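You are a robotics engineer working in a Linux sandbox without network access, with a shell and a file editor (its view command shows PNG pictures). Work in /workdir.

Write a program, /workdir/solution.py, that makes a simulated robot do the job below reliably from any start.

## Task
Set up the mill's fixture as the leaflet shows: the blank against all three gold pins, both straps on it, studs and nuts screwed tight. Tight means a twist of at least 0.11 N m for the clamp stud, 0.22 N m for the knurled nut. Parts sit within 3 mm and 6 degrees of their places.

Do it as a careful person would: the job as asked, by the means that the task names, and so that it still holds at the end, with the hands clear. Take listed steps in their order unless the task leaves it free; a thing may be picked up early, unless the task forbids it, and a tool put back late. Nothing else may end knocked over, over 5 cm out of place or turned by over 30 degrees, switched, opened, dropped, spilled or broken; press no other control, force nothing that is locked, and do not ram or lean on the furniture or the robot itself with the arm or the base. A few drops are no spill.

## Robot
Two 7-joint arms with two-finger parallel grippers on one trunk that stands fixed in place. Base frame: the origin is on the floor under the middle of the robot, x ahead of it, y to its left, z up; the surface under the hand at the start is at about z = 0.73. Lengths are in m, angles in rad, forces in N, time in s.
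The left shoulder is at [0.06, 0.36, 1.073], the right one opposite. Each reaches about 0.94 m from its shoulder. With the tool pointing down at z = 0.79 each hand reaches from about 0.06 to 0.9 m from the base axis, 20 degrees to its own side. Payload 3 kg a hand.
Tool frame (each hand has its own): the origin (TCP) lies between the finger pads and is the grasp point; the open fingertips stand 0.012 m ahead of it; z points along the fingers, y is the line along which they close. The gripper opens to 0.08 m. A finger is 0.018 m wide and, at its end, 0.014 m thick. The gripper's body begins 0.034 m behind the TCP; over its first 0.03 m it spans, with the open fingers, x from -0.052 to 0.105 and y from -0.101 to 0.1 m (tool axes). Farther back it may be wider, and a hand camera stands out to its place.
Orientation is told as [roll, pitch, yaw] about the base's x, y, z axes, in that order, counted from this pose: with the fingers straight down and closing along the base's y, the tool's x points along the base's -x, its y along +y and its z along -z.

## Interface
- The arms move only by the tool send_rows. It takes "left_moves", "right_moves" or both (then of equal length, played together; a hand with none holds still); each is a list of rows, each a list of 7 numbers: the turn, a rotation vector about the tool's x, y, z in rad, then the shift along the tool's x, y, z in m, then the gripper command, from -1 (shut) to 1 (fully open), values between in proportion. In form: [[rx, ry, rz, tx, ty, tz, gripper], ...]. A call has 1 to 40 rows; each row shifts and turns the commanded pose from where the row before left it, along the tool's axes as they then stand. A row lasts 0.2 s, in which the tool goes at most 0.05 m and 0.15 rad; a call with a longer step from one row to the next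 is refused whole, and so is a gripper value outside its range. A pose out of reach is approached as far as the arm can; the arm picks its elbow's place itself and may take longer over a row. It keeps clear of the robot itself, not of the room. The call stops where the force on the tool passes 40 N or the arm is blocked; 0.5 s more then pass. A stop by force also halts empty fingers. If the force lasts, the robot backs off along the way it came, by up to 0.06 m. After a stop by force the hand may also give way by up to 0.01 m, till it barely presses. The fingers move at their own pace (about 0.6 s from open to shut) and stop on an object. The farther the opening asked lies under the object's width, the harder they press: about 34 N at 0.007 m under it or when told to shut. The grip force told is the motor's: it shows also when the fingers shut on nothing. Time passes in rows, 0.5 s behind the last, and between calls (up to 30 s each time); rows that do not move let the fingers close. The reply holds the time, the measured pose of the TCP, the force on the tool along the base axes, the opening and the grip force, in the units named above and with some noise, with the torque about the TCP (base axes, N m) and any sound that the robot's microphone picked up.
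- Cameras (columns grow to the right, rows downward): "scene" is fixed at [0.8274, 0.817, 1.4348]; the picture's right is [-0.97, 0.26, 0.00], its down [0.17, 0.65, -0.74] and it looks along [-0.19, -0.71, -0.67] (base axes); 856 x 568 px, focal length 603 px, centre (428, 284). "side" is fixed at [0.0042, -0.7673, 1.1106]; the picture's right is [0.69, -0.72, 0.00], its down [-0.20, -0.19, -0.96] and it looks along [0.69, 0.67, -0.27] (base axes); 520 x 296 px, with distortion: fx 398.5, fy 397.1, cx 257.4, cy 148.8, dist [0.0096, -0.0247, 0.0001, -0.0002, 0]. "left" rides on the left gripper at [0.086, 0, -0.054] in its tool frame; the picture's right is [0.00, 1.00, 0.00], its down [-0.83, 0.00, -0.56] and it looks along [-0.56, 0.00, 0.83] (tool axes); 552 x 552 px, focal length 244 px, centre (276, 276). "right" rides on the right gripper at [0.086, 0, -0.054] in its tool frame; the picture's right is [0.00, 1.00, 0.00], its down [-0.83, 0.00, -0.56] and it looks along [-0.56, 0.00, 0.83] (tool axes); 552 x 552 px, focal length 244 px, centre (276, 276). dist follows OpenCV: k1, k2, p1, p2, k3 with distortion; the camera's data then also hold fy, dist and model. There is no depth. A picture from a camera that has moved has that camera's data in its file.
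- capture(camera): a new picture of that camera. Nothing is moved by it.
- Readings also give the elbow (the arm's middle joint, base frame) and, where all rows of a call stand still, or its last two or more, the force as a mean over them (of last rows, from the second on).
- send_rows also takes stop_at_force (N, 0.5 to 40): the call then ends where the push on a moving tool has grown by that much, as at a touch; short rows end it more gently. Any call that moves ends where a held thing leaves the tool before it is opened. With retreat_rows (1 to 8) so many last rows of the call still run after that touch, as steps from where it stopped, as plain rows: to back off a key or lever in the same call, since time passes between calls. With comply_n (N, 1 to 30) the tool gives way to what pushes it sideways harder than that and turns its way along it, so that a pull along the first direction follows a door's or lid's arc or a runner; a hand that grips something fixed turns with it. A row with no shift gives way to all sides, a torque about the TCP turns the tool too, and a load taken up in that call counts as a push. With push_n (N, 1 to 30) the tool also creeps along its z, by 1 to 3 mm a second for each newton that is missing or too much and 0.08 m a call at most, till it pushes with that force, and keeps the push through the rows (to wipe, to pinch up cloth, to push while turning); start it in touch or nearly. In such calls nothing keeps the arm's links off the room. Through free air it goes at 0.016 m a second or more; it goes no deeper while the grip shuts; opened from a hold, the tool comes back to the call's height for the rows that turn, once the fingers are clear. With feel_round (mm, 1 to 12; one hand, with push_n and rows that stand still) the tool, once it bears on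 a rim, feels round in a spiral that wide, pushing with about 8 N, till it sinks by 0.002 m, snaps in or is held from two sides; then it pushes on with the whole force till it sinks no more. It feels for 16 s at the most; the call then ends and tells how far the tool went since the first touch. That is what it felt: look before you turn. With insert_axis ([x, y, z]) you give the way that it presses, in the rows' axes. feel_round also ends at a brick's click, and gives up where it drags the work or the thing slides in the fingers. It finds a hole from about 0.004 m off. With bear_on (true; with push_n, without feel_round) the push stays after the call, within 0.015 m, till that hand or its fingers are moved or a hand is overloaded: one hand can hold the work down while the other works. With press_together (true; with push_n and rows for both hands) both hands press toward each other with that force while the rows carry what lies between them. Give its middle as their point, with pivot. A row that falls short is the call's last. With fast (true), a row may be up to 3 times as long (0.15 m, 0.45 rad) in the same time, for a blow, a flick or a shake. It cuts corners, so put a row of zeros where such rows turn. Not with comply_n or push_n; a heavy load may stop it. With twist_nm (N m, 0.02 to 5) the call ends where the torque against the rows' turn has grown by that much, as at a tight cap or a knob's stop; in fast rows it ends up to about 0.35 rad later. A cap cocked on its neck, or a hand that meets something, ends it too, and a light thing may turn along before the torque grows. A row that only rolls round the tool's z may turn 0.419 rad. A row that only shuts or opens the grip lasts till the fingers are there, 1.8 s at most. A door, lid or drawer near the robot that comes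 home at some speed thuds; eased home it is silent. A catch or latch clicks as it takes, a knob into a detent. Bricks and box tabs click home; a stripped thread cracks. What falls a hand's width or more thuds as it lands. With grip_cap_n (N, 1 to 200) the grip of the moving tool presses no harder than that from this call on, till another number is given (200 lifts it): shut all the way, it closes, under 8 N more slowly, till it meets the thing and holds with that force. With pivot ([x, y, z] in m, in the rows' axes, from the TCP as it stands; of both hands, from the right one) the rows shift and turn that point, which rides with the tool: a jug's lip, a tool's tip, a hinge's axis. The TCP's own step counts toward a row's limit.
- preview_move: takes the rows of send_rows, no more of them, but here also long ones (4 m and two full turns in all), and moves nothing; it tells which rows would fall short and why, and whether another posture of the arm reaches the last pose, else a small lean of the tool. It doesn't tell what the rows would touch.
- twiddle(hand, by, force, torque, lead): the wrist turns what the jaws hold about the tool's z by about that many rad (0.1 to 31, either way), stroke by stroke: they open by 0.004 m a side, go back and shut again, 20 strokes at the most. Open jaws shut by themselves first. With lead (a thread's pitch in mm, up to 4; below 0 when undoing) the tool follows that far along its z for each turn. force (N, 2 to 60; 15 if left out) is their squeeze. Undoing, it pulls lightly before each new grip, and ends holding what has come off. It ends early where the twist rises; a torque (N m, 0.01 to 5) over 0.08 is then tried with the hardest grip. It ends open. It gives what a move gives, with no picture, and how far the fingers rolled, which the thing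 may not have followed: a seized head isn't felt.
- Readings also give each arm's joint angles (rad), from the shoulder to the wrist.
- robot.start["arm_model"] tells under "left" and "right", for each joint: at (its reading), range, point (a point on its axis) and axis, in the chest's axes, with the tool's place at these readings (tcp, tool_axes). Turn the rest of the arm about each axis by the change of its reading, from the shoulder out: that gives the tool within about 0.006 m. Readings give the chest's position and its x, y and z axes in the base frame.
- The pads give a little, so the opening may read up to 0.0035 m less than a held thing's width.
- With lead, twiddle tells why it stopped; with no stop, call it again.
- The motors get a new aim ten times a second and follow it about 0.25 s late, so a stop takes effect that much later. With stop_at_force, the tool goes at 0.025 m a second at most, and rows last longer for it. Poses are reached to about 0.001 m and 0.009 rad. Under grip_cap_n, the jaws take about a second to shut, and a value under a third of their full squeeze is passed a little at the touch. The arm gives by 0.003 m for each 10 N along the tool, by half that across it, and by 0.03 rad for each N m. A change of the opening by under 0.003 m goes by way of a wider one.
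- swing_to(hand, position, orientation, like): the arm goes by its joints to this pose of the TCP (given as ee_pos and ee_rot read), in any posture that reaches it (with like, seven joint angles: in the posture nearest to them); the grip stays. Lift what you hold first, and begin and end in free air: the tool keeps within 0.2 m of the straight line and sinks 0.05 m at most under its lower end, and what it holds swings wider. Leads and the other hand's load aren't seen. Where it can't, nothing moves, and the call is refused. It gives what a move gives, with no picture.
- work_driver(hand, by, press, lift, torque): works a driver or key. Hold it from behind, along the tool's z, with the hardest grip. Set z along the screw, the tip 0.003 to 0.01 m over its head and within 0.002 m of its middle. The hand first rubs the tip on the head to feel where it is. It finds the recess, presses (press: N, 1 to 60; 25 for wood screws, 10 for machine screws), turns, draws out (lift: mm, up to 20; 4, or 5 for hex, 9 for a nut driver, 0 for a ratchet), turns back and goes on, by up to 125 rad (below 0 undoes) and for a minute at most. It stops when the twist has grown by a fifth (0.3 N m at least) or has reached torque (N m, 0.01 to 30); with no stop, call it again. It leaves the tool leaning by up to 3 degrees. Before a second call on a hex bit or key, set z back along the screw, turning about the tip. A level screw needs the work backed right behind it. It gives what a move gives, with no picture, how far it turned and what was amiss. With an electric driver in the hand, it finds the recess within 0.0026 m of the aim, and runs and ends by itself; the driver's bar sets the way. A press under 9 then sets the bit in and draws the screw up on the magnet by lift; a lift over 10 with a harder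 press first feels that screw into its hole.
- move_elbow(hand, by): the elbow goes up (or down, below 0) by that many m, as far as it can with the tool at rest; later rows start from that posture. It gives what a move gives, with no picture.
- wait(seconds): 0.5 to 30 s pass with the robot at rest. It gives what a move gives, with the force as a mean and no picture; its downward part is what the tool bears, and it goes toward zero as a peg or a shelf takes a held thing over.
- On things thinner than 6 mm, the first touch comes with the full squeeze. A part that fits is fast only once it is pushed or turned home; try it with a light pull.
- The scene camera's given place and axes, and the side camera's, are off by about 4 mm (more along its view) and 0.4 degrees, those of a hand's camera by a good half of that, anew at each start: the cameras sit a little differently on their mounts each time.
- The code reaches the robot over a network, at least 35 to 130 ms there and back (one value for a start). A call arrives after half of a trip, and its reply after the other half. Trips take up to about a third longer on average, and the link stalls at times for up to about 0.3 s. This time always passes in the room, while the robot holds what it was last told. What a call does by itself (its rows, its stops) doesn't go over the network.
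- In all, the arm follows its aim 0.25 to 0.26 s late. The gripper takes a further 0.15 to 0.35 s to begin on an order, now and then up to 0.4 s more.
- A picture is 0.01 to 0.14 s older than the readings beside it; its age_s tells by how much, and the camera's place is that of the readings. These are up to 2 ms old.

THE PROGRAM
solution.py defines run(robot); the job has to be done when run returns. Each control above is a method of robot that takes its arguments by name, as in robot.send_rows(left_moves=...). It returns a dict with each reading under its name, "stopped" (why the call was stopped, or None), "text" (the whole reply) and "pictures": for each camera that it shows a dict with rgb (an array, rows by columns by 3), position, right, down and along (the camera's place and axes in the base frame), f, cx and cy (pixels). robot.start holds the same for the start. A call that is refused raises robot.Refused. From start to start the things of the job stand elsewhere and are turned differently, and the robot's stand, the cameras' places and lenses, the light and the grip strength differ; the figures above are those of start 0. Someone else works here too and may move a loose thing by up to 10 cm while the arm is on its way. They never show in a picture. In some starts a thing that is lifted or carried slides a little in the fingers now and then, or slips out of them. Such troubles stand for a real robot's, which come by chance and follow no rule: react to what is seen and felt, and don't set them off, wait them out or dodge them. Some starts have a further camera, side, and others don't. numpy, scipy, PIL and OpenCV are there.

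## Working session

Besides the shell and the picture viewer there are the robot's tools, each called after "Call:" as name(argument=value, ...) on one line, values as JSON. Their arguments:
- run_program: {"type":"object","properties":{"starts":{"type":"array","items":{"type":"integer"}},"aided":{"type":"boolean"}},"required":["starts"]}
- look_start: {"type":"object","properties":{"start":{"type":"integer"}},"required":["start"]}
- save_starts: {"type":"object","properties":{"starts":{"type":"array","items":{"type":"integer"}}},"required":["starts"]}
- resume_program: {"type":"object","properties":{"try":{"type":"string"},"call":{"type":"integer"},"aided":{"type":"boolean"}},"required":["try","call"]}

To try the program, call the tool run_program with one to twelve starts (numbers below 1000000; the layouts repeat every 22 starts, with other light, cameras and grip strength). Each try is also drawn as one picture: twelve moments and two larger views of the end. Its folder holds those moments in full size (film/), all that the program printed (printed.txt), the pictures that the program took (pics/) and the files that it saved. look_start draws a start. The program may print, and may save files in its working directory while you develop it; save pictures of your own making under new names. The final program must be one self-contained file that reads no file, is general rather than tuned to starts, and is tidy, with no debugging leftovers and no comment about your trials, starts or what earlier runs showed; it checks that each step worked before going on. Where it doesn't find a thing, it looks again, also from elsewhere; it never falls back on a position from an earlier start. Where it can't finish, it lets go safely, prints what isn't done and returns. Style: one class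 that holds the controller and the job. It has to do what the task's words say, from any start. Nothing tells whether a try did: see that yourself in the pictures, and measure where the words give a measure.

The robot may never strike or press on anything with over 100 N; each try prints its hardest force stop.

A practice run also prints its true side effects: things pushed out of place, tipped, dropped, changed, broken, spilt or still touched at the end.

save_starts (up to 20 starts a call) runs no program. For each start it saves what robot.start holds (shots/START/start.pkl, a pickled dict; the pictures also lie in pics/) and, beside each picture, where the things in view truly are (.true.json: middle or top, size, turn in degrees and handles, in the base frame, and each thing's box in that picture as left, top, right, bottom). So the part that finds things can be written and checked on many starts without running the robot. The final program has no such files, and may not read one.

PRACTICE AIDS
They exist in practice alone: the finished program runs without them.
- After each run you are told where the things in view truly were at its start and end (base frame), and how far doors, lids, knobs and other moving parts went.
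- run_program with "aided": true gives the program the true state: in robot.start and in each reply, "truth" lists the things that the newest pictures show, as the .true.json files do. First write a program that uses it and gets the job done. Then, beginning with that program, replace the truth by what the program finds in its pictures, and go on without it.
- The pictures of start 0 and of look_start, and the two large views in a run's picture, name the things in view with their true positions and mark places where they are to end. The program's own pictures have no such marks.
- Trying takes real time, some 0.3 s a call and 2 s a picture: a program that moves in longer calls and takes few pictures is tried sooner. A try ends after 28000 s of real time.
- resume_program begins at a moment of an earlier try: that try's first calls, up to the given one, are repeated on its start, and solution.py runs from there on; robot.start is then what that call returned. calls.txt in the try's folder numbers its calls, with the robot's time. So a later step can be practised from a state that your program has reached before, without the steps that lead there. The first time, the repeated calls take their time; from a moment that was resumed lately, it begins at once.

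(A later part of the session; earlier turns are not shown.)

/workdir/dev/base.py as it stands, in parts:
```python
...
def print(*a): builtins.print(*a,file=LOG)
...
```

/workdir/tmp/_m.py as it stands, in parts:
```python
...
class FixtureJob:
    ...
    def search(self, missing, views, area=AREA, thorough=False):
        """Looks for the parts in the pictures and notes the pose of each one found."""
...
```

```bash
cd /workdir/runs; for d in 026*; do echo "$d $(grep -E 'LOST|SLID|TROUBLE|DONE|DRAG|OCCUP|RESEAT|SET DOWN' $d/log.txt | awk '{ if ($5=="held") printf "slid-%s ",$6; else printf "%s-%s ",$5,$6 }')"; done | cut -c1-200; grep -n -B6 -A6 -E "\.\. .*(40|4[0-9]) N" 026_start107/log.txt | cut -c1-260 | head -70
```

```text
026_start100 DONE- 
026_start101 LOST-blank DONE- 
026_start102 RESEAT-blank DONE- 
026_start103 slid-pin SET-DOWN LOST-pin RESEAT-strap DONE- 
026_start104 RESEAT-blank DONE- 
026_start105 DONE- 
026_start106 DONE- 
026_start107 slid-washer SET-DOWN OCCUPIED-738.02 SET-DOWN OCCUPIED-738.23 SET-DOWN OCCUPIED-738.20 LOST-washer DRAG-washer DONE- 
026_start108 slid-washer SET-DOWN DONE- 
026_start109 LOST-button DRAG-button DRAG-block LOST-block DRAG-block RESEAT-blank RESEAT-blank DONE- 
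026_start110 SET-DOWN DONE- 
026_start111 DONE- 
343- 421  867.7  1104   37 held washer edges 0.48 0.83 shift [ 0.66 -0.02  0.33] turn 0.93 w 24.80 
344- 423  869.5  1109   37    .. send_rows {'stop_at_force': 4} | stopped in row 1 (right hand): the force on the tool changed by as much as was asked; the commanded pose now lies on the row's line, as far along as the tool got
345- 423  870.7  1109   37 OCCUPIED 738.02
346- 424  871.6  1111   37 SET DOWN washer [ 565.  -152.5  730.2]
347- 425  877.4  1123   37   travel right [ 563.8  -155.39  775.2 ] z [782 816 817 801 835 835 810] err [0.4  0.49 3.6 ] [-0.89 -0.21  0.43] [ 0.39  0.52 -0.01  2.2  -0.05  0.43 -0.79]
348- 426  877.4  1125   37 held washer edges 0.72 0.74 shift [ 0.08 -0.   -0.25] turn 0.32 w 24.80 
349: 428  879.3  1130   37    .. send_rows {'stop_at_force': 4} | stops so far: 1, the hardest at 40 N stopped in row 1 (right hand): the force on the tool passed its limit at 40 N (the readings are from after the stop); the commanded pose is now the measured 
350- 428  880.3  1130   37 OCCUPIED 738.23
351- 429  881.3  1133   38 SET DOWN washer [445.   97.5 730.2]
352- 430  886.1  1141   38   travel right [447.7   95.69 774.96] z [783 835 810 801 782] err [0.3  0.01 0.24] [ 0.43 -0.11 -0.25] [ 0.61  0.65  0.25  2.   -0.35  0.53 -1.32]
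353- 431  886.1  1142   38 held washer edges 0.84 0.86 shift [ 0.12 -0.04 -0.07] turn 0.30 w 24.80 
354: 433  887.8  1147   38    .. send_rows {'stop_at_force': 4} | stops so far: 2, the hardest at 40 N stopped in row 1 (right hand): the force on the tool passed its limit at 40 N (the readings are from after the stop); the commanded pose is now the measured 
355- 433  888.9  1147   38 OCCUPIED 738.20
356- 434  889.9  1148   38 LOST washer
357- 437  900.4  1157   38   travel right [ 400.  -500.  1050.2] z [ 964  964  964  964  968  999 1029] err [-0.7  0.9  1.7] [ 0.2  0.2 -0. ] [-0.33 -0.54 -0.05  2.65 -0.03  1.03 -0.36]
358- 438  904.9  1161   38   travel left [454.74 105.87 858.82] z [1052 1004  955  907  859] err [-0.24  0.63 -1.02] [0.36 0.04 0.  ] [ 0.09  0.19  0.46  2.5  -0.19  0.48  1.41]
359- 440  908.8  1166   38   travel left [455.52  91.18 858.82] z [858 858 858 859] err [-0.52  0.22 -0.22] [ 0.33 -0.23 -0.2 ] [-0.06  0.23  0.62  2.47 -0.29  0.5   0.21]
360- 442  912.5  1171   38   travel left [441.58  86.5  858.82] z [859 859 859 859] err [ 0.52 -0.3  -0.22] [ 0.25  0.13 -0.2 ] [-0.31  0.28  0.88  2.48 -0.44  0.52 -0.96]
--
406- 498 1019.4  1304   46 down [ 0.79 -0.14 -0.5 ] [0.4, -0.2, -0.2]
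407- 499 1021.0  1306   46 gripped 32.80 34 [-1.4, 0.4, 0.1] 20.40
408- 500 1022.8  1309   46 lifted 32.80 [-0.2, 0.4, -0.8]
409- 501 1030.5  1321   46   travel right [614.78 172.97 907.34] z [788 788 788 828 878 878 864 877 884 902 907] err [-0.48  0.53 -0.44] [-0.21 -0.34  0.31] [ 0.35  1.04  0.72  1.09 -0.65  1.23 -3.13]
410- 502 1031.7  1324   46 elbow right [ 0.5   0.95  0.44  1.1  -0.39  1.16 -3.22]
411- 503 1031.7  1326   46 held nut edges 0.67 0.74 shift [ 0.17  0.   -0.64] turn 0.04 w 32.80 
412: 506 1033.7  1331   46    .. send_rows {'stop_at_force': 4} | stops so far: 2, the hardest at 40 N stopped in row 2 (right hand): the force on the tool changed by as much as was asked; the commanded pose now lies on the row's line, as far along as the tool
413- 506 1035.0  1331   46 touch 10.80 [0.32 0.48] [0.2, -0.1, -1.2]
414- 507 1043.2  1350   46 started pos [615.1 172.9 876.5] q7 1.68 F [-1.9, -1.7, 4.3] T [-0.06, 0.03, -0.01] w 33.0 grip 20.90 None
415: 508 1043.2  1354   46    .. send_rows {'stop_at_force': 8} | stops so far: 2, the hardest at 40 N stopped in row 5 (right hand): the force on the tool changed by as much as was asked; the commanded pose now lies on the row's line, as far along as the tool
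416- 508 1045.3  1354   46 pulled pos [615.1 172.9 876.6] q7 1.68 F [-1.6, -0.9, -2.2] T [-0.06, 0.07, -0.04] w 33.0 grip 20.40 stopped in row 5 (right hand): the force on the tool changed by as much as was asked; the commanded pose now lies on the row's line,
417- 513 1055.4  1367   46 stroke 7.9 pos [615.  173.2 876.1] q7 1.93 F [-0.5, -2.8, 1.4] T [0.01, 0.0, -0.06] w 33.7 grip 9.00 None
418- 518 1066.2  1381   46 stroke 6.5 pos [615.  173.5 875.4] q7 1.92 F [0.5, -0.4, -0.4] T [-0.03, -0.03, -0.02] w 33.0 grip 9.50 None
419- 523 1077.1  1395   46 stroke 5.2 pos [615.1 173.3 873.4] q7 1.93 F [-0.2, -1.1, 0.8] T [0.05, -0.09, -0.03] w 32.7 grip 8.00 None
420- 528 1087.7  1408   46 stroke 3.8 pos [615.  173.5 871.5] q7 1.93 F [0.8, -0.9, -0.2] T [-0.03, -0.02, -0.05] w 33.2 grip 10.90 None
421- 533 1098.6  1425   46 stroke 2.5 pos [614.7 173.1 871. ] q7 1.92 F [1.4, -1.3, -0.1] T [-0.03, 0.04, 0.03] w 33.7 grip 8.30 None
422: 538 1106.3  1441   46    .. send_rows {'twist_nm': 0.09} | stops so far: 2, the hardest at 40 N stopped in row 12 (right hand): the torque grew by the amount asked; the commanded pose is now the measured one
423- 538 1109.2  1441   46 stroke 1.1 pos [614.7 172.8 869.7] q7 0.67 F [-1.7, 0.3, 1.1] T [-0.04, -0.03, 0.13] w 32.7 grip 8.60 stopped in row 12 (right hand): the torque grew by the amount asked; the commanded pose is now the measured one
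424- 543 1116.6  1450   46 knurl pos [615.2 173.2 870.2] q7 -3.41 F [-1.0, 0.1, 0.9] T [0.02, -0.03, 0.03] w 33.8 grip 21.00 None
425: 544 1116.6  1487   46    .. twiddle {'hand': 'right', 'by': 6, 'force': 30, 'torque': 0.34, 'lead': 1.5} | stops so far: 2, the hardest at 40 N fingers rolled: 0.768 strokes: 2 stopped: the twist at the wrist rose to the torque asked for
426- 547 1136.0  1492   46 placed nut 1 edges [0.77 0.17 0.23] off [ 0.17 -0.03  0.09] 0.00
427- 548 1137.1  1493   46 elbow right [ 0.51  0.93  0.43  1.1  -0.37  1.19 -3.18]
428- 549 1142.7  1497   46   travel right [615.35  78.99 960.85] z [925 931 938 944 950 957] err [-0.55  0.81 -0.35] [ 0.18  0.08 -0.04] [ 0.57  0.6   0.13  1.5  -0.08  1.05 -1.25]
429- 551 1146.5  1501   46   travel right [614.32  79.26 960.85] z [961 961 961 961] err [ 0.18 -0.16 -0.55] [ 0.12 -0.16 -0.04] [ 0.76  0.6  -0.11  1.5   0.07  1.05 -0.04]
430- 553 1150.1  1505   47   travel right [614.3   80.32 960.85] z [961 961 961 961] err [ 0.   -0.32  0.25] [ 0.12  0.16 -0.04] [ 0.91  0.62 -0.3   1.49  0.2   1.06  1.19]
431- 554 1150.1  1507   47 placed blank 3 edges [0.47] off [ 0.05 -0.53 -0.  ] -0.13
--
438- 556 1157.5  1515   48 hover nut score 0.89 moved [0.06 1.29 0.  ] 1.29
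439- 558 1160.6  1517   48 down [ 0.25  0.39 -0.2 ] [0.7, -0.2, 0.4]
440- 559 1162.3  1519   48 gripped 33.70 34 [0.0, -0.1, 0.8] 21.20
441- 560 1164.1  1522   48 lifted 33.70 [-0.9, 0.8, -0.3]
442- 561 1170.1  1529   49   travel right [614.92 -12.95 907.34] z [790 794 794 794 857 884 902 907] err [-0.32  0.45 -0.64] [-0.28 -0.29 -0.42] [ 0.09  0.58  0.53  1.78 -0.37  0.88 -3.15]
443- 562 1170.1  1531   49 held nut edges 0.71 0.71 shift [ 0.37 -0.01 -0.62] turn 0.23 w 33.70 
444: 565 1172.2  1535   49    .. send_rows {'stop_at_force': 4} | stops so far: 2, the hardest at 40 N stopped in row 2 (right hand): the force on the tool changed by as much as was asked; the commanded pose now lies on the row's line, as far along as the tool
445- 565 1173.4  1535   49 touch 10.78 [0.25 0.14] [0.1, -0.8, -0.5]
446- 566 1181.5  1549   49 started pos [615.5 -13.7 876.7] q7 1.63 F [-5.6, -5.2, 6.9] T [-0.05, 0.06, 0.02] w 33.7 grip 21.50 None
447: 567 1181.5  1552   49    .. send_rows {'stop_at_force': 8} | stops so far: 2, the hardest at 40 N stopped in row 5 (right hand): the force on the tool changed by as much as was asked; the commanded pose now lies on the row's line, as far along as the tool
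448- 567 1183.4  1552   49 pulled pos [615.5 -13.7 876.8] q7 1.63 F [-3.4, -3.5, -0.1] T [-0.04, 0.08, -0.02] w 33.7 grip 20.70 stopped in row 5 (right hand): the force on the tool changed by as much as was asked; the commanded pose now lies on the row's line,
449- 572 1194.7  1566   49 stroke 8.1 pos [615.  -12.1 876.2] q7 1.88 F [-1.1, -2.0, 0.9] T [-0.03, 0.09, -0.01] w 32.5 grip 8.30 None
450- 577 1205.6  1579   49 stroke 6.7 pos [615.2 -12.2 875.4] q7 1.87 F [-1.2, 0.4, 0.4] T [-0.05, 0.02, -0.07] w 33.2 grip 10.50 None
451- 582 1216.6  1592   49 stroke 5.4 pos [615.  -12.9 873.6] q7 1.87 F [-0.5, -1.3, -0.1] T [-0.03, -0.01, 0.02] w 33.6 grip 8.50 None
452- 587 1227.1  1604   49 stroke 4.0 pos [614.9 -12.3 872.3] q7 1.87 F [-0.6, 1.2, -0.5] T [-0.03, 0.01, 0.0] w 33.9 grip 8.40 None
453- 592 1237.5  1619   49 stroke 2.6 pos [615.  -12.7 871.1] q7 1.87 F [-2.1, -3.4, -0.1] T [-0.03, 0.02, 0.01] w 33.5 grip 10.90 None
454: 597 1245.1  1635   49    .. send_rows {'twist_nm': 0.09} | stops so far: 2, the hardest at 40 N stopped in row 12 (right hand): the torque grew by the amount asked; the commanded pose is now the measured one
455- 597 1247.9  1635   49 stroke 1.3 pos [616.3 -13.  870. ] q7 0.43 F [3.8, -1.5, -0.5] T [-0.07, -0.03, 0.06] w 33.5 grip 9.30 stopped in row 12 (right hand): the torque grew by the amount asked; the commanded pose is now the measured one
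456- 602 1256.0  1647   49 knurl pos [614.8 -13.4 869.6] q7 -3.33 F [3.5, -0.3, 0.1] T [0.01, 0.0, -0.01] w 32.7 grip 21.20 None
457: 603 1256.0  1686   49    .. twiddle {'hand': 'right', 'by': 6, 'force': 30, 'torque': 0.34, 'lead': 1.5} | stops so far: 2, the hardest at 40 N fingers rolled: 0.82 strokes: 2 stopped: the twist at the wrist rose to the torque asked for
458- 606 1275.3  1690   49 placed nut 1 edges [0.76 0.14 0.26] off [-0.01  0.07 -0.05] 0.00
459- 607 1276.8  1691   49 elbow right [ 0.33  0.49  0.26  1.79 -0.16  0.88 -3.61]
460- 608 1282.3  1694   49   travel right [615.35  78.99 960.85] z [924 930 936 943 949 955 961] err [-0.25  0.31 -0.25] [ 0.11  0.26 -0.14] [ 0.76  0.6  -0.11  1.49  0.08  1.05 -1.34]
461- 610 1286.0  1698   49   travel right [614.32  79.26 960.85] z [961 961 961 961] err [-0.52 -0.06 -0.35] [-0.16 -0.12 -0.04] [ 0.94  0.62 -0.34  1.5   0.22  1.06 -0.12]
```

View /workdir/runs/026_start109/film.png

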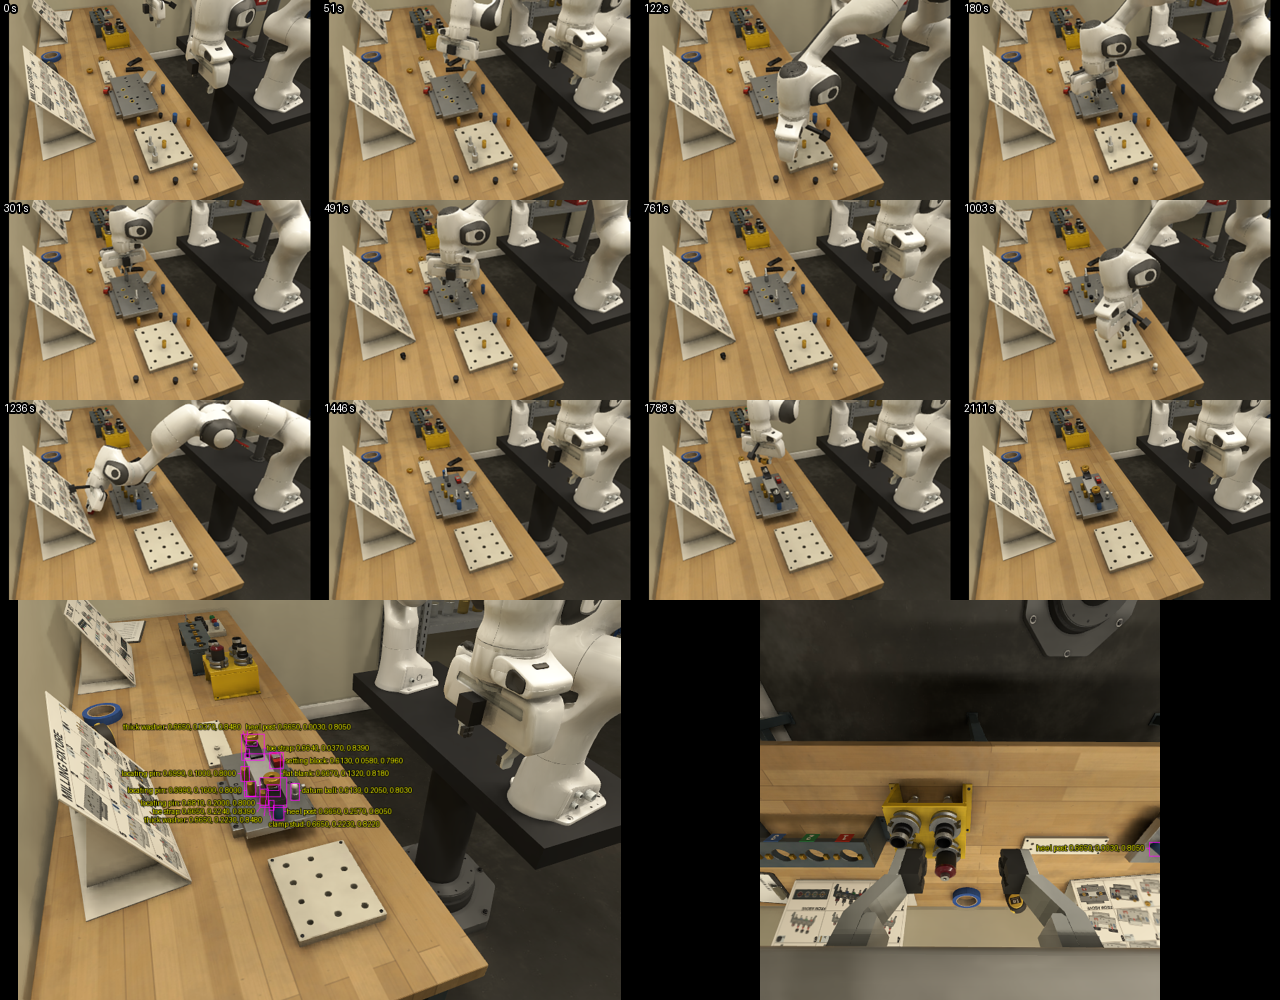

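```bash
cd /workdir/runs; sed -n 330,347p 026_start107/log.txt | cut -c1-230; sed -n 361,385p 026_start107/log.txt | grep -v travel | cut -c1-200; echo; grep -n -B5 -A4 "passed its limit" 026_start109/log.txt | cut -c1-230; echo; grep -B7 -A3 "SET DOWN" 026_start110/log.txt | cut -c1-200
```

```text
 408  842.3  1061   37 elbow left [-0.23 -0.55 -0.15  2.65 -0.1   1.03 -0.31]
 409  848.1  1066   37   travel right [ 680.6 -192.6  810.2] z [1052  996  978  978  978] err [ 0.3 -2.  -0.5] [-0.23  0.39 -0.99] [-0.12  0.71  0.41  1.82 -0.41  0.7  -0.47]
 410  848.1  1068   37 hover washer score 0.40 moved [-0.49  1.26  0.  ] 1.35
 412  851.2  1073   37 down [ 1.39  0.04 -0.7 ] [0.7, -0.5, 0.1]
 413  852.3  1074   37 gripped 25.20 26 [-1.7, 1.5, -0.3] 21.20
 414  854.1  1077   37 lifted 25.20 [-0.5, 0.2, -0.9]
 415  859.8  1086   37   travel right [614.98 174.07 901.94] z [809 834 852 852 864 878 897] err [ 0.12  0.13 -0.04] [ 0.2 -0.4  0.2] [ 0.45  0.99  0.53  1.09 -0.48  1.18 -0.61]
 416  860.9  1088   37 elbow right [ 0.5   0.97  0.45  1.09 -0.4   1.17 -0.64]
 417  860.9  1090   37 held washer edges 0.08 0.73 shift [-5.05 -0.01 -8.16] turn 0.18 w 24.80 SLID
 417  860.9  1090   37 SET DOWN washer [455.  215.  730.2]
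 418  862.5  1093   37 elbow right [ 0.5   0.96  0.45  1.09 -0.4   1.16 -0.64]
 419  866.5  1100   37   travel right [457.18 211.76 774.82] z [902 896 857 834] err [-0.38  1.44 -1.12] [ 0.03 -0.21 -0.05] [ 0.56  0.95  0.48  1.53 -0.56  0.81 -0.82]
 420  867.7  1103   37 elbow right [ 0.79  0.88  0.21  1.55 -0.25  0.74 -0.98]
 421  867.7  1104   37 held washer edges 0.48 0.83 shift [ 0.66 -0.02  0.33] turn 0.93 w 24.80 
 423  869.5  1109   37    .. send_rows {'stop_at_force': 4} | stopped in row 1 (right hand): the force on the tool changed by as much as was asked; the commanded pose now lies on the row's line, as far along as the tool got
 423  870.7  1109   37 OCCUPIED 738.02
 424  871.6  1111   37 SET DOWN washer [ 565.  -152.5  730.2]
 425  877.4  1123   37   travel right [ 563.8  -155.39  775.2 ] z [782 816 817 801 835 835 810] err [0.4  0.49 3.6 ] [-0.89 -0.21  0.43] [ 0.39  0.52 -0.01  2.2  -0.05  0.43 -0.79]
 443  912.5  1173   38 search washer [1.01]
 443  912.5  1173   38 inspect washer [445.47  98.01 760.2 ] 0.05 -> 1.01 [446.51  96.94 732.7 ] tilt 0 strays []
 443  912.5  1174   39 MOVE washer right final risk 0.27 grasp 0.07 26 [0.  0.  9.5] tilts [0. 0.] from [ 679.88 -143.17  750.2 ] to [614.91 172.81 846.2 ] shift [0. 0. 0.]
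 446  920.6  1181   39 swung left [-0.4  -0.54  0.01  2.66  0.01  1.02 -0.4 ]
 448  926.4  1187   39 hover washer score 0.48 moved [0.46 1.23 0.  ] 1.31
 450  929.5  1191   39 down [ 0.36 -0.16 -0.3 ] [0.0, 0.9, 0.3]
 451  930.9  1193   39 gripped 24.70 26 [-0.4, -0.2, -0.6] 20.90
 452  932.6  1195   39 lifted 24.70 [0.2, -0.1, 0.1]
 454  938.1  1207   40 held washer edges 0.74 0.76 shift [-0.08  0.   -0.19] turn 0.10 w 24.70 
 457  941.3  1213   40 touch 7.85 [-0.33  0.48] [1.6, 3.0, 0.1]
 460  945.2  1219   40 placed washer 1 edges [0.65 0.12 0.02] off [-0.17  0.11  0.46] -0.00
 460  945.2  1222   42 DRAG washer ('right', np.float64(3.8456475836930526), 24, array([ -0., -80.,   0.]), np.False_)
 462  952.1  1228   42 hover washer score 0.88 moved [0.73 1.14 0.  ] 1.35
 464  955.2  1231   42 down [ 0.47  0.12 -0.  ] [-0.2, -0.3, 0.4]
 465  956.5  1232   42 gripped 25.30 24 [0.5, -0.1, -0.4] 9.90
 474  976.3  1254   43 search washer [1.02]
 474  976.3  1254   43 inspect washer [447.01  16.73 734.3 ] 0.05 -> 1.02 [446.28  16.96 732.7 ] tilt 0 strays []
 474  976.3  1254   43 MOVE washer right final risk 1.92 grasp 0.35 26 [ 0.  0. 13.] tilts [0. 0.] from [446.28  16.96 730.2 ] to [615.12 -13.19 846.2 ] shift [0. 0. 0.]

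459- 607 1411.1  1716  157 down [ 0.98  1.13 -2.12] [-0.3, -0.6, -0.2]
460- 608 1412.3  1717  157 gripped 17.00 18 [0.1, 0.1, 0.2] 35.80
461- 609 1414.1  1719  157 lifted 17.00 [0.0, -0.5, -0.5]
462- 610 1420.0  1727  157   travel left [612.59 205.82 838.89] z [794 794 794 794 797 840 852] err [-2.99 -1.12  0.51] [-0.45  0.03  0.24] [ 0.36  0.43 -0.09  2.14  0.08  0.56 -0.3 ]
463- 611 1420.0  1729  158 held ball edges 0.50 0.53 shift [ 0.41  0.04 -0.23] turn 0.42 w 17.00 
464: 614 1422.3  1734  158    .. send_rows {'stop_at_force': 14} | stops so far: 1, the hardest at 40 N stopped in row 2 (left hand): the force on the tool passed its limit at 40 N (the readings are from after the stop); the comma
465- 614 1423.8  1734  158 touch 0.74 [-0.03  0.03] [-1.0, 0.1, 0.6]
466- 617 1427.9  1738  158 placed ball 1 edges [0.66 0.59 0.09] off [0.11 0.16 1.19] 0.00
467- 618 1432.3  1741  158   travel left [664.02 129.89 960.67] z [896 896 909 935 961] err [-1.42  0.81  0.13] [ 0.12  0.16 -0.35] [ 0.61  0.42 -0.28  1.8   0.14  0.94  1.21]
468- 620 1436.1  1744  158   travel left [663.71 130.92 960.67] z [961 961 961 961] err [ 1.09 -0.12  0.23] [0.05 0.41 0.15] [ 0.43  0.41 -0.07  1.8   0.04  0.94 -0.02]

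 313  689.8   821   54 felt 10.65 [ 1.32 -1.23] [1.1, 0.0, 0.2]
 315  693.4   826   54   travel right [751.18  48.63 852.83] z [887] err [ 1.62  0.57 -1.63] [ 0.1  -0.2   0.02] [0.23 1.14 0.23 1.05 1.02 1.07 1.13]
 316  693.4   829   54 held pin edges 0.74 0.73 shift [-0.23  0.03 -0.29] turn 0.18 w 14.70 
 319  695.5   833   54    .. send_rows {'stop_at_force': 14} | stopped in row 1 (right hand): the force on the tool changed by as much as was asked; the commanded pose now lies on the row's line, as f
 319  696.7   833   54 touch 18.37 [ 1.1  -1.14] [-0.3, -0.5, 1.5]
 320  696.7   839   54    .. send_rows {'push_n': 14, 'feel_round': 3, 'insert_axis': [-0.8505340919675307, 0.02313301038125254, 0.5254109079869476]} | the right tool went since the first touch: [-0.0
 320  701.1   839   54 felt 10.78 [ 0.7  -2.34] [-0.5, 0.1, 1.2]
 321  702.6   841   54 SET DOWN pin [547.5   57.5  730.52]
 322  711.2   853   54   travel right [540.1   67.04 807.85] z [872 879 863 859 855 861 851 840 843 846 809 809] err [ 1.4  -1.94  1.55] [-0.08  0.33 -0.18] [ 1.18  0.91 -0.26  1.56 -0.85  1.24 -0.76]
 323  711.2   854   54 held pin edges 0.74 0.78 shift [-0.07 -0.03 -0.17] turn 0.16 w 14.70 
 326  714.0   859   54    .. send_rows {'stop_at_force': 4} | stopped in row 1 (right hand): the force on the tool changed by as much as was asked; the commanded pose now lies on the row's line, as fa
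```

```bash
cd /workdir/runs; grep -n "" 026_start110/log.txt | sed -n '/ 296 /,/ 313 /p' | grep -v "elbow" | cut -d: -f2- | cut -c1-250 | tail -24; echo; sed -n '/ 326  714/,/ 380 /p' 026_start110/log.txt | grep -E "MOVE|touch|felt|placed" | cut -c1-220; for s in 102 104 109; do echo $s; grep -B12 -A12 -m1 "RESEAT blank" 026_start$s/log.txt | grep -E "placed|gaps|creep|RESEAT|slid" | cut -c1-150; done
```

```text
 296  656.9   771   53 hover pin score 0.69 moved [-1.06  0.54  0.  ] 1.20
 298  660.0   774   53 down [ 0.64 -2.21  0.33] [-0.3, -0.8, 0.2]
 299  661.0   775   53 gripped 14.70 16 [0.8, -0.1, 0.4] 44.30
 300  662.8   777   53 lifted 14.70 [0.5, -0.4, 0.0]
 301  670.7   787   54   travel right [751.08  49.31 853.04] z [790 798 812 821 833 866 880 897 904 906 887] err [-0.28  0.79  0.66] [-0.25 -0.52  0.59] [0.25 1.12 0.19 1.06 1.03 1.07 1.13]
 302  670.7   789   54 held pin edges 0.73 0.79 shift [0.38 0.   0.55] turn 0.17 w 14.70 
 305  672.8   794   54    .. send_rows {'stop_at_force': 14} | stopped in row 1 (right hand): the force on the tool changed by as much as was asked; the commanded pose now lies on the row's line, as far along as the tool got
 305  674.0   794   54 touch 19.24 [ 0.9 -0.5] [1.6, 1.0, 2.5]
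 306  674.0   802   54    .. send_rows {'push_n': 14, 'feel_round': 3, 'insert_axis': [-0.8536742829647491, 0.013539463606208724, 0.52063125293232]} | the right tool went since the first touch: [-0.0001, -0.0003, -0.0068] stopped in row 2 (right hand
 306  678.3   802   54 felt 10.61 [ 0.8 -1.3] [-0.4, 0.5, 1.8]
 308  681.9   808   54   travel right [751.2   48.6  852.95] z [886] err [1.   1.4  0.15] [-0.13 -0.04 -0.03] [0.24 1.13 0.21 1.06 1.02 1.06 1.14]
 309  681.9   809   54 held pin edges 0.75 0.74 shift [-0.07  0.01 -0.15] turn 0.52 w 14.70 
 312  684.0   814   54    .. send_rows {'stop_at_force': 14} | stopped in row 1 (right hand): the force on the tool changed by as much as was asked; the commanded pose now lies on the row's line, as far along as the tool got
 312  685.4   814   54 touch 18.08 [ 1.22 -0.53] [-0.5, 1.2, 0.9]
 313  685.4   821   54    .. send_rows {'push_n': 14, 'feel_round': 3, 'insert_axis': [-0.8489525071846121, 0.02113312937264228, 0.5280464291971686]} | the right tool went since the first touch: [-0.0001, -0.0004, -0.0055] stopped in row 2 (right han

 326  715.3   859   54 touch -1.44 [-0.76  0.59] [0.0, 0.1, 1.1]
 334  730.1   879   55 MOVE pin right final risk 0.16 grasp 0.05 16 [ 0.    0.   32.33] tilts [0. 0.] from [623.32 166.89 730.52] to [748.96  -0.07 778.52] shift [0. 0. 0.]
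 345  754.4   911   56 touch 0.91 [-0.23 -0.22] [-2.9, -2.0, 10.6]
 348  759.0   917   56 placed pin 1 edges [0.85 0.51 0.25] off [-0.16  0.18  0.23] -0.00
 348  759.0   918   56 MOVE pin left final risk 0.21 grasp 0.02 16 [ 0.    0.   29.67] tilts [0. 0.] from [547.85  59.   730.52] to [749.08  59.93 778.52] shift [0. 0. 0.]
 360  782.8   950   57 touch -0.25 [-0.68  0.26] [0.8, 0.8, 0.5]
 363  786.7   956   57 placed pin 1 edges [0.81 0.47 0.21] off [-0.23 -0.3  -0.53] -0.00
 363  786.7   956   57 MOVE pin left final risk 0.55 grasp 0.43 16 [ 1.82  0.   42.67] tilts [10. 10.] from [680.63 353.19 738.52] to [731.85  98.46 778.52] shift [0. 0. 0.]
 374  805.8   987   57 touch 9.60 [ 0.74 -0.1 ] [-0.6, -0.1, -0.3]
 375  805.8  1000   57    .. send_rows {'push_n': 14, 'feel_round': 3, 'insert_axis': [-0.16918234906699603, 0.0049279033015575124, 0.9855724471256406]} | the left tool went since the first touch: [-0.0024, 0.0021, 0.0] 
 375  811.6  1000   57 felt -0.21 [-1.76  1.6 ] [-0.3, -0.3, 1.1]
 378  815.4  1008   57 placed pin 1 edges [ 0.5   0.06 -0.02] off [-0.34 -0.12 -0.58] 0.00
 378  815.4  1009   58 MOVE post right final risk 0.23 grasp 0.13 20 [ 0.    0.   46.25] tilts [0. 0.] from [605.55 -49.55 730.52] to [715.16 -97.   778.52] shift [0. 0. 0.]
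102
 351  740.0   906   35 creep [1.45 0.2  0.  ] 7.86
 352  740.8   908   35 creep [0.85 0.5  0.  ] -3.14
 353  741.7   910   35 creep [ 0.55 -0.2   0.  ] 4.86
 354  742.5   912   35 creep [-0.45 -0.1   0.  ] -3.14
 355  743.3   914   35 creep [-0.45 -0.1   0.  ] -3.14
 356  744.2   916   35 creep [0.65 0.5  0.  ] 6.86
 357  745.0   918   35 creep [0.75 0.8  0.  ] 4.86
 366  764.6   941   36 placed blank 3 edges [0.69] off [-1.31 -0.78 -0.  ] -0.19
 366  764.6   941   36 gaps [0.62 0.82 0.23]
 366  764.6   941   36 RESEAT blank True
 374  783.4   964   36 slid pos [666.8  77.9 824.1] q7 -0.80 F [-0.8, 0.6, -0.8] T [0.0, -0.02, 0.0] w 49.7 grip 25.00 stopped in row 5 (right hand): 
 376  786.4   971   36 slid pos [664.6  82.2 824.1] q7 -0.79 F [0.3, -0.5, 0.3] T [-0.03, 0.01, -0.02] w 49.7 grip 24.60 stopped in row 7 (right hand)
 377  787.2   973   36 creep [1.95 0.4  0.  ] -0.36
 378  788.1   975   36 creep [1.95 1.2  0.  ] -0.36
 379  788.9   977   36 creep [1.55 1.3  0.  ] -0.35
104
 341  709.9   849   36 creep [0.25 0.4  0.  ] -1.56
 342  710.6   851   36 creep [-0.55  0.7   0.  ] -0.56
 343  711.4   853   36 creep [-0.45  0.7   0.  ] -0.56
 344  712.1   855   36 creep [0.15 0.2  0.  ] -0.56
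 345  712.9   856   36 creep [ 0.05 -0.6   0.  ] -0.56
 346  713.6   858   36 creep [-0.05 -0.7   0.  ] -0.56
 347  714.4   860   36 creep [ 0.25 -0.1   0.  ] 8.43
 356  732.8   884   37 placed blank 3 edges [0.68] off [ 0.28 -0.99 -0.  ] -0.20
 356  732.8   884   37 gaps [-0.99 -0.77  0.44]
 356  732.8   884   37 RESEAT blank True
 363  743.7   900   37 slid pos [615.4 -20.4 822.9] q7 -0.79 F [-0.6, 0.0, -0.3] T [-0.04, 0.06, 0.02] w 50.0 grip 22.70 stopped in row 5 (left hand):
 365  746.6   905   37 slid pos [613.8 -17.2 822.9] q7 -0.79 F [0.3, -1.6, 0.5] T [-0.03, 0.09, -0.02] w 50.0 grip 23.50 stopped in row 8 (left hand):
 366  747.3   907   37 creep [0.65 0.2  0.  ] 8.42
 367  748.8   910   37 creep [0.85 1.1  0.  ] 6.42
 368  749.6   911   38 creep [0.25 0.5  0.  ] -1.58
 369  750.3   912   38 creep [0.55 1.   0.  ] -1.58
109
 645 1477.6  1799  160 creep [0.65 0.3  0.  ] -3.39
 646 1478.4  1800  160 creep [-0.25  0.5   0.  ] -3.39
 647 1479.2  1801  160 creep [ 0.55 -0.6   0.  ] 4.61
 648 1480.0  1803  160 creep [-0.35  0.1   0.  ] -2.39
 649 1480.8  1804  160 creep [-0.25  0.2   0.  ] -1.39
 650 1481.6  1806  160 creep [ 0.35 -0.6   0.  ] -1.39
 660 1503.6  1828  161 placed blank 3 edges [0.73] off [ 0.88  0.78 -0.  ] -0.01
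 660 1503.6  1828  161 gaps [-1.49 -1.47 -1.38]
 660 1503.6  1828  161 RESEAT blank True
 668 1522.8  1849  161 slid pos [666.1 128.5 821.5] q7 -0.83 F [-7.3, -0.8, 2.7] T [-0.01, -0.19, -0.23] w 50.2 grip 35.50 stopped in row 8 (right han
 670 1525.7  1857  161 slid pos [666.1 131.3 821.5] q7 -0.82 F [0.7, -1.2, 0.3] T [-0.02, -0.04, -0.04] w 50.2 grip 36.00 stopped in row 7 (right hand
 671 1526.5  1859  161 creep [-0.05  0.2   0.  ] 3.60
 672 1527.3  1860  161 creep [-0.45  1.    0.  ] -3.40
 673 1528.1  1862  161 creep [-0.05  0.2   0.  ] 2.60
```

```bash
cd /workdir/runs; cat > ../tmp/t65.py <<'EOF'
import glob,re,numpy as np
np.set_printoptions(precision=2,suppress=True,linewidth=200)
first=[];last=[];st=[]
for d in sorted(glob.glob('/workdir/runs/02[2356]*')):
    L=open(d+'/log.txt').read().splitlines(); fresh=False; cur=None; row=[]
    for l in L:
        if 'creep' in l: fresh=True
        m=re.search(r'placed blank 3 .*off \[([^\]]*)\] (\S+)',l)
        if m:
            cur=np.r_[np.array(m.group(1).split(),float)[:2]+(1.2,1.1),float(m.group(2))]
            if fresh: first.append(cur); fresh=False
    if 'DONE' in L[-1] or any('DONE' in l for l in L[-6:]):
        last.append(cur)
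        s=[np.r_[np.array(m.group(1).split(),float)[:2],float(m.group(2))] for l in L if (m:=re.search(r'placed strap 3 .*off \[([^\]]*)\] (\S+)',l))][-2:]; st+=s
first,last,st=map(np.array,(first,last,st))
print(len(first),'after bedding mean',first.mean(0),'sd',first.std(0)); print(np.sort(first[:,0])); print(np.sort(first[:,1]))
print(len(last),'end',last.mean(0),last.std(0),np.sort(np.hypot(*last.T[:2])))
print('strap',st.mean(0),st.std(0),np.sort(np.hypot(*st.T[:2]))[-10:],np.sort(abs(st[:,2]))[-5:])
EOF
python ../tmp/t65.py; grep -E "placed blank|gaps" 026_start109/log.txt | cut -c1-120
```

```text
43 after bedding mean [1.33 1.2  0.03] sd [0.48 0.49 0.24]
[-0.11  0.1   0.5   0.58  0.87  0.9   0.93  0.95  0.95  0.98  1.06  1.09  1.13  1.16  1.16  1.25  1.27  1.29  1.34  1.35  1.36  1.38  1.4   1.45  1.45  1.45  1.48  1.52  1.54  1.56  1.61  1.63  1.63
  1.68  1.69  1.74  1.77  1.82  1.82  2.01  2.08  2.18  2.19]
[0.11 0.32 0.46 0.57 0.57 0.59 0.64 0.68 0.69 0.71 0.77 0.79 0.94 0.96 1.07 1.08 1.1  1.13 1.16 1.22 1.26 1.28 1.32 1.33 1.33 1.35 1.37 1.38 1.4  1.41 1.45 1.48 1.49 1.56 1.57 1.6  1.62 1.7  1.78
 1.83 1.88 2.25 2.38]
34 end [ 1.07  1.06 -0.02] [0.33 0.32 0.26] [1.08 1.15 1.15 1.2  1.23 1.25 1.26 1.28 1.28 1.29 1.3  1.32 1.44 1.48 1.49 1.5  1.51 1.54 1.55 1.57 1.62 1.69 1.73 1.76 1.77 1.78 1.84 1.86 1.89 1.9  1.92 1.93 1.94 2.29]
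strap [ 0.27 -0.13 -0.06] [0.55 0.78 0.41] [1.41 1.41 1.51 1.57 1.57 1.58 1.59 1.61 1.65 1.77] [0.64 0.64 0.7  0.87 1.59]
 660 1503.6  1828  161 placed blank 3 edges [0.73] off [ 0.88  0.78 -0.  ] -0.01
 660 1503.6  1828  161 gaps [-1.49 -1.47 -1.38]
 683 1540.3  1880  161 gaps [-1.49 -1.47 -1.38]
 691 1558.8  1898  162 placed blank 3 edges [0.7] off [-1.1   0.03 -0.  ] 0.44
 691 1558.8  1898  162 gaps [ 0.72  0.26 -0.76]
 714 1593.1  1944  162 gaps [ 0.72  0.26 -0.76]
 723 1613.1  1962  164 placed blank 3 edges [0.7] off [ 0.98  0.46 -0.  ] -0.05
 723 1613.1  1962  164 gaps [-1.61 -1.56 -1.04]
 795 1760.9  2114  170 placed blank 3 edges [0.48] off [ 0.8   0.21 -0.  ] -0.17
 795 1760.9  2114  170 gaps [-1.48 -1.3  -0.76]
 795 1760.9  2114  170 gaps [-1.48 -1.3  -0.76]
 856 1914.1  2308  172 placed blank 3 edges [0.48] off [ 0.83  0.17 -0.  ] -0.10
 856 1914.1  2308  172 gaps [-1.48 -1.37 -0.74]
 856 1914.1  2308  172 gaps [-1.48 -1.37 -0.74]
 878 1965.0  2363  176 placed blank 3 edges [0.49] off [ 0.78  0.33 -0.  ] -0.03
 878 1965.0  2363  176 gaps [-1.4  -1.37 -0.92]
 878 1965.0  2363  176 gaps [-1.4  -1.37 -0.92]
 936 2104.5  2556  179 placed blank 3 edges [0.47] off [ 0.62  0.29 -0.  ] -0.10
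 936 2104.5  2556  179 gaps [-1.27 -1.16 -0.86]
 936 2104.5  2556  179 gaps [-1.27 -1.16 -0.86]
```

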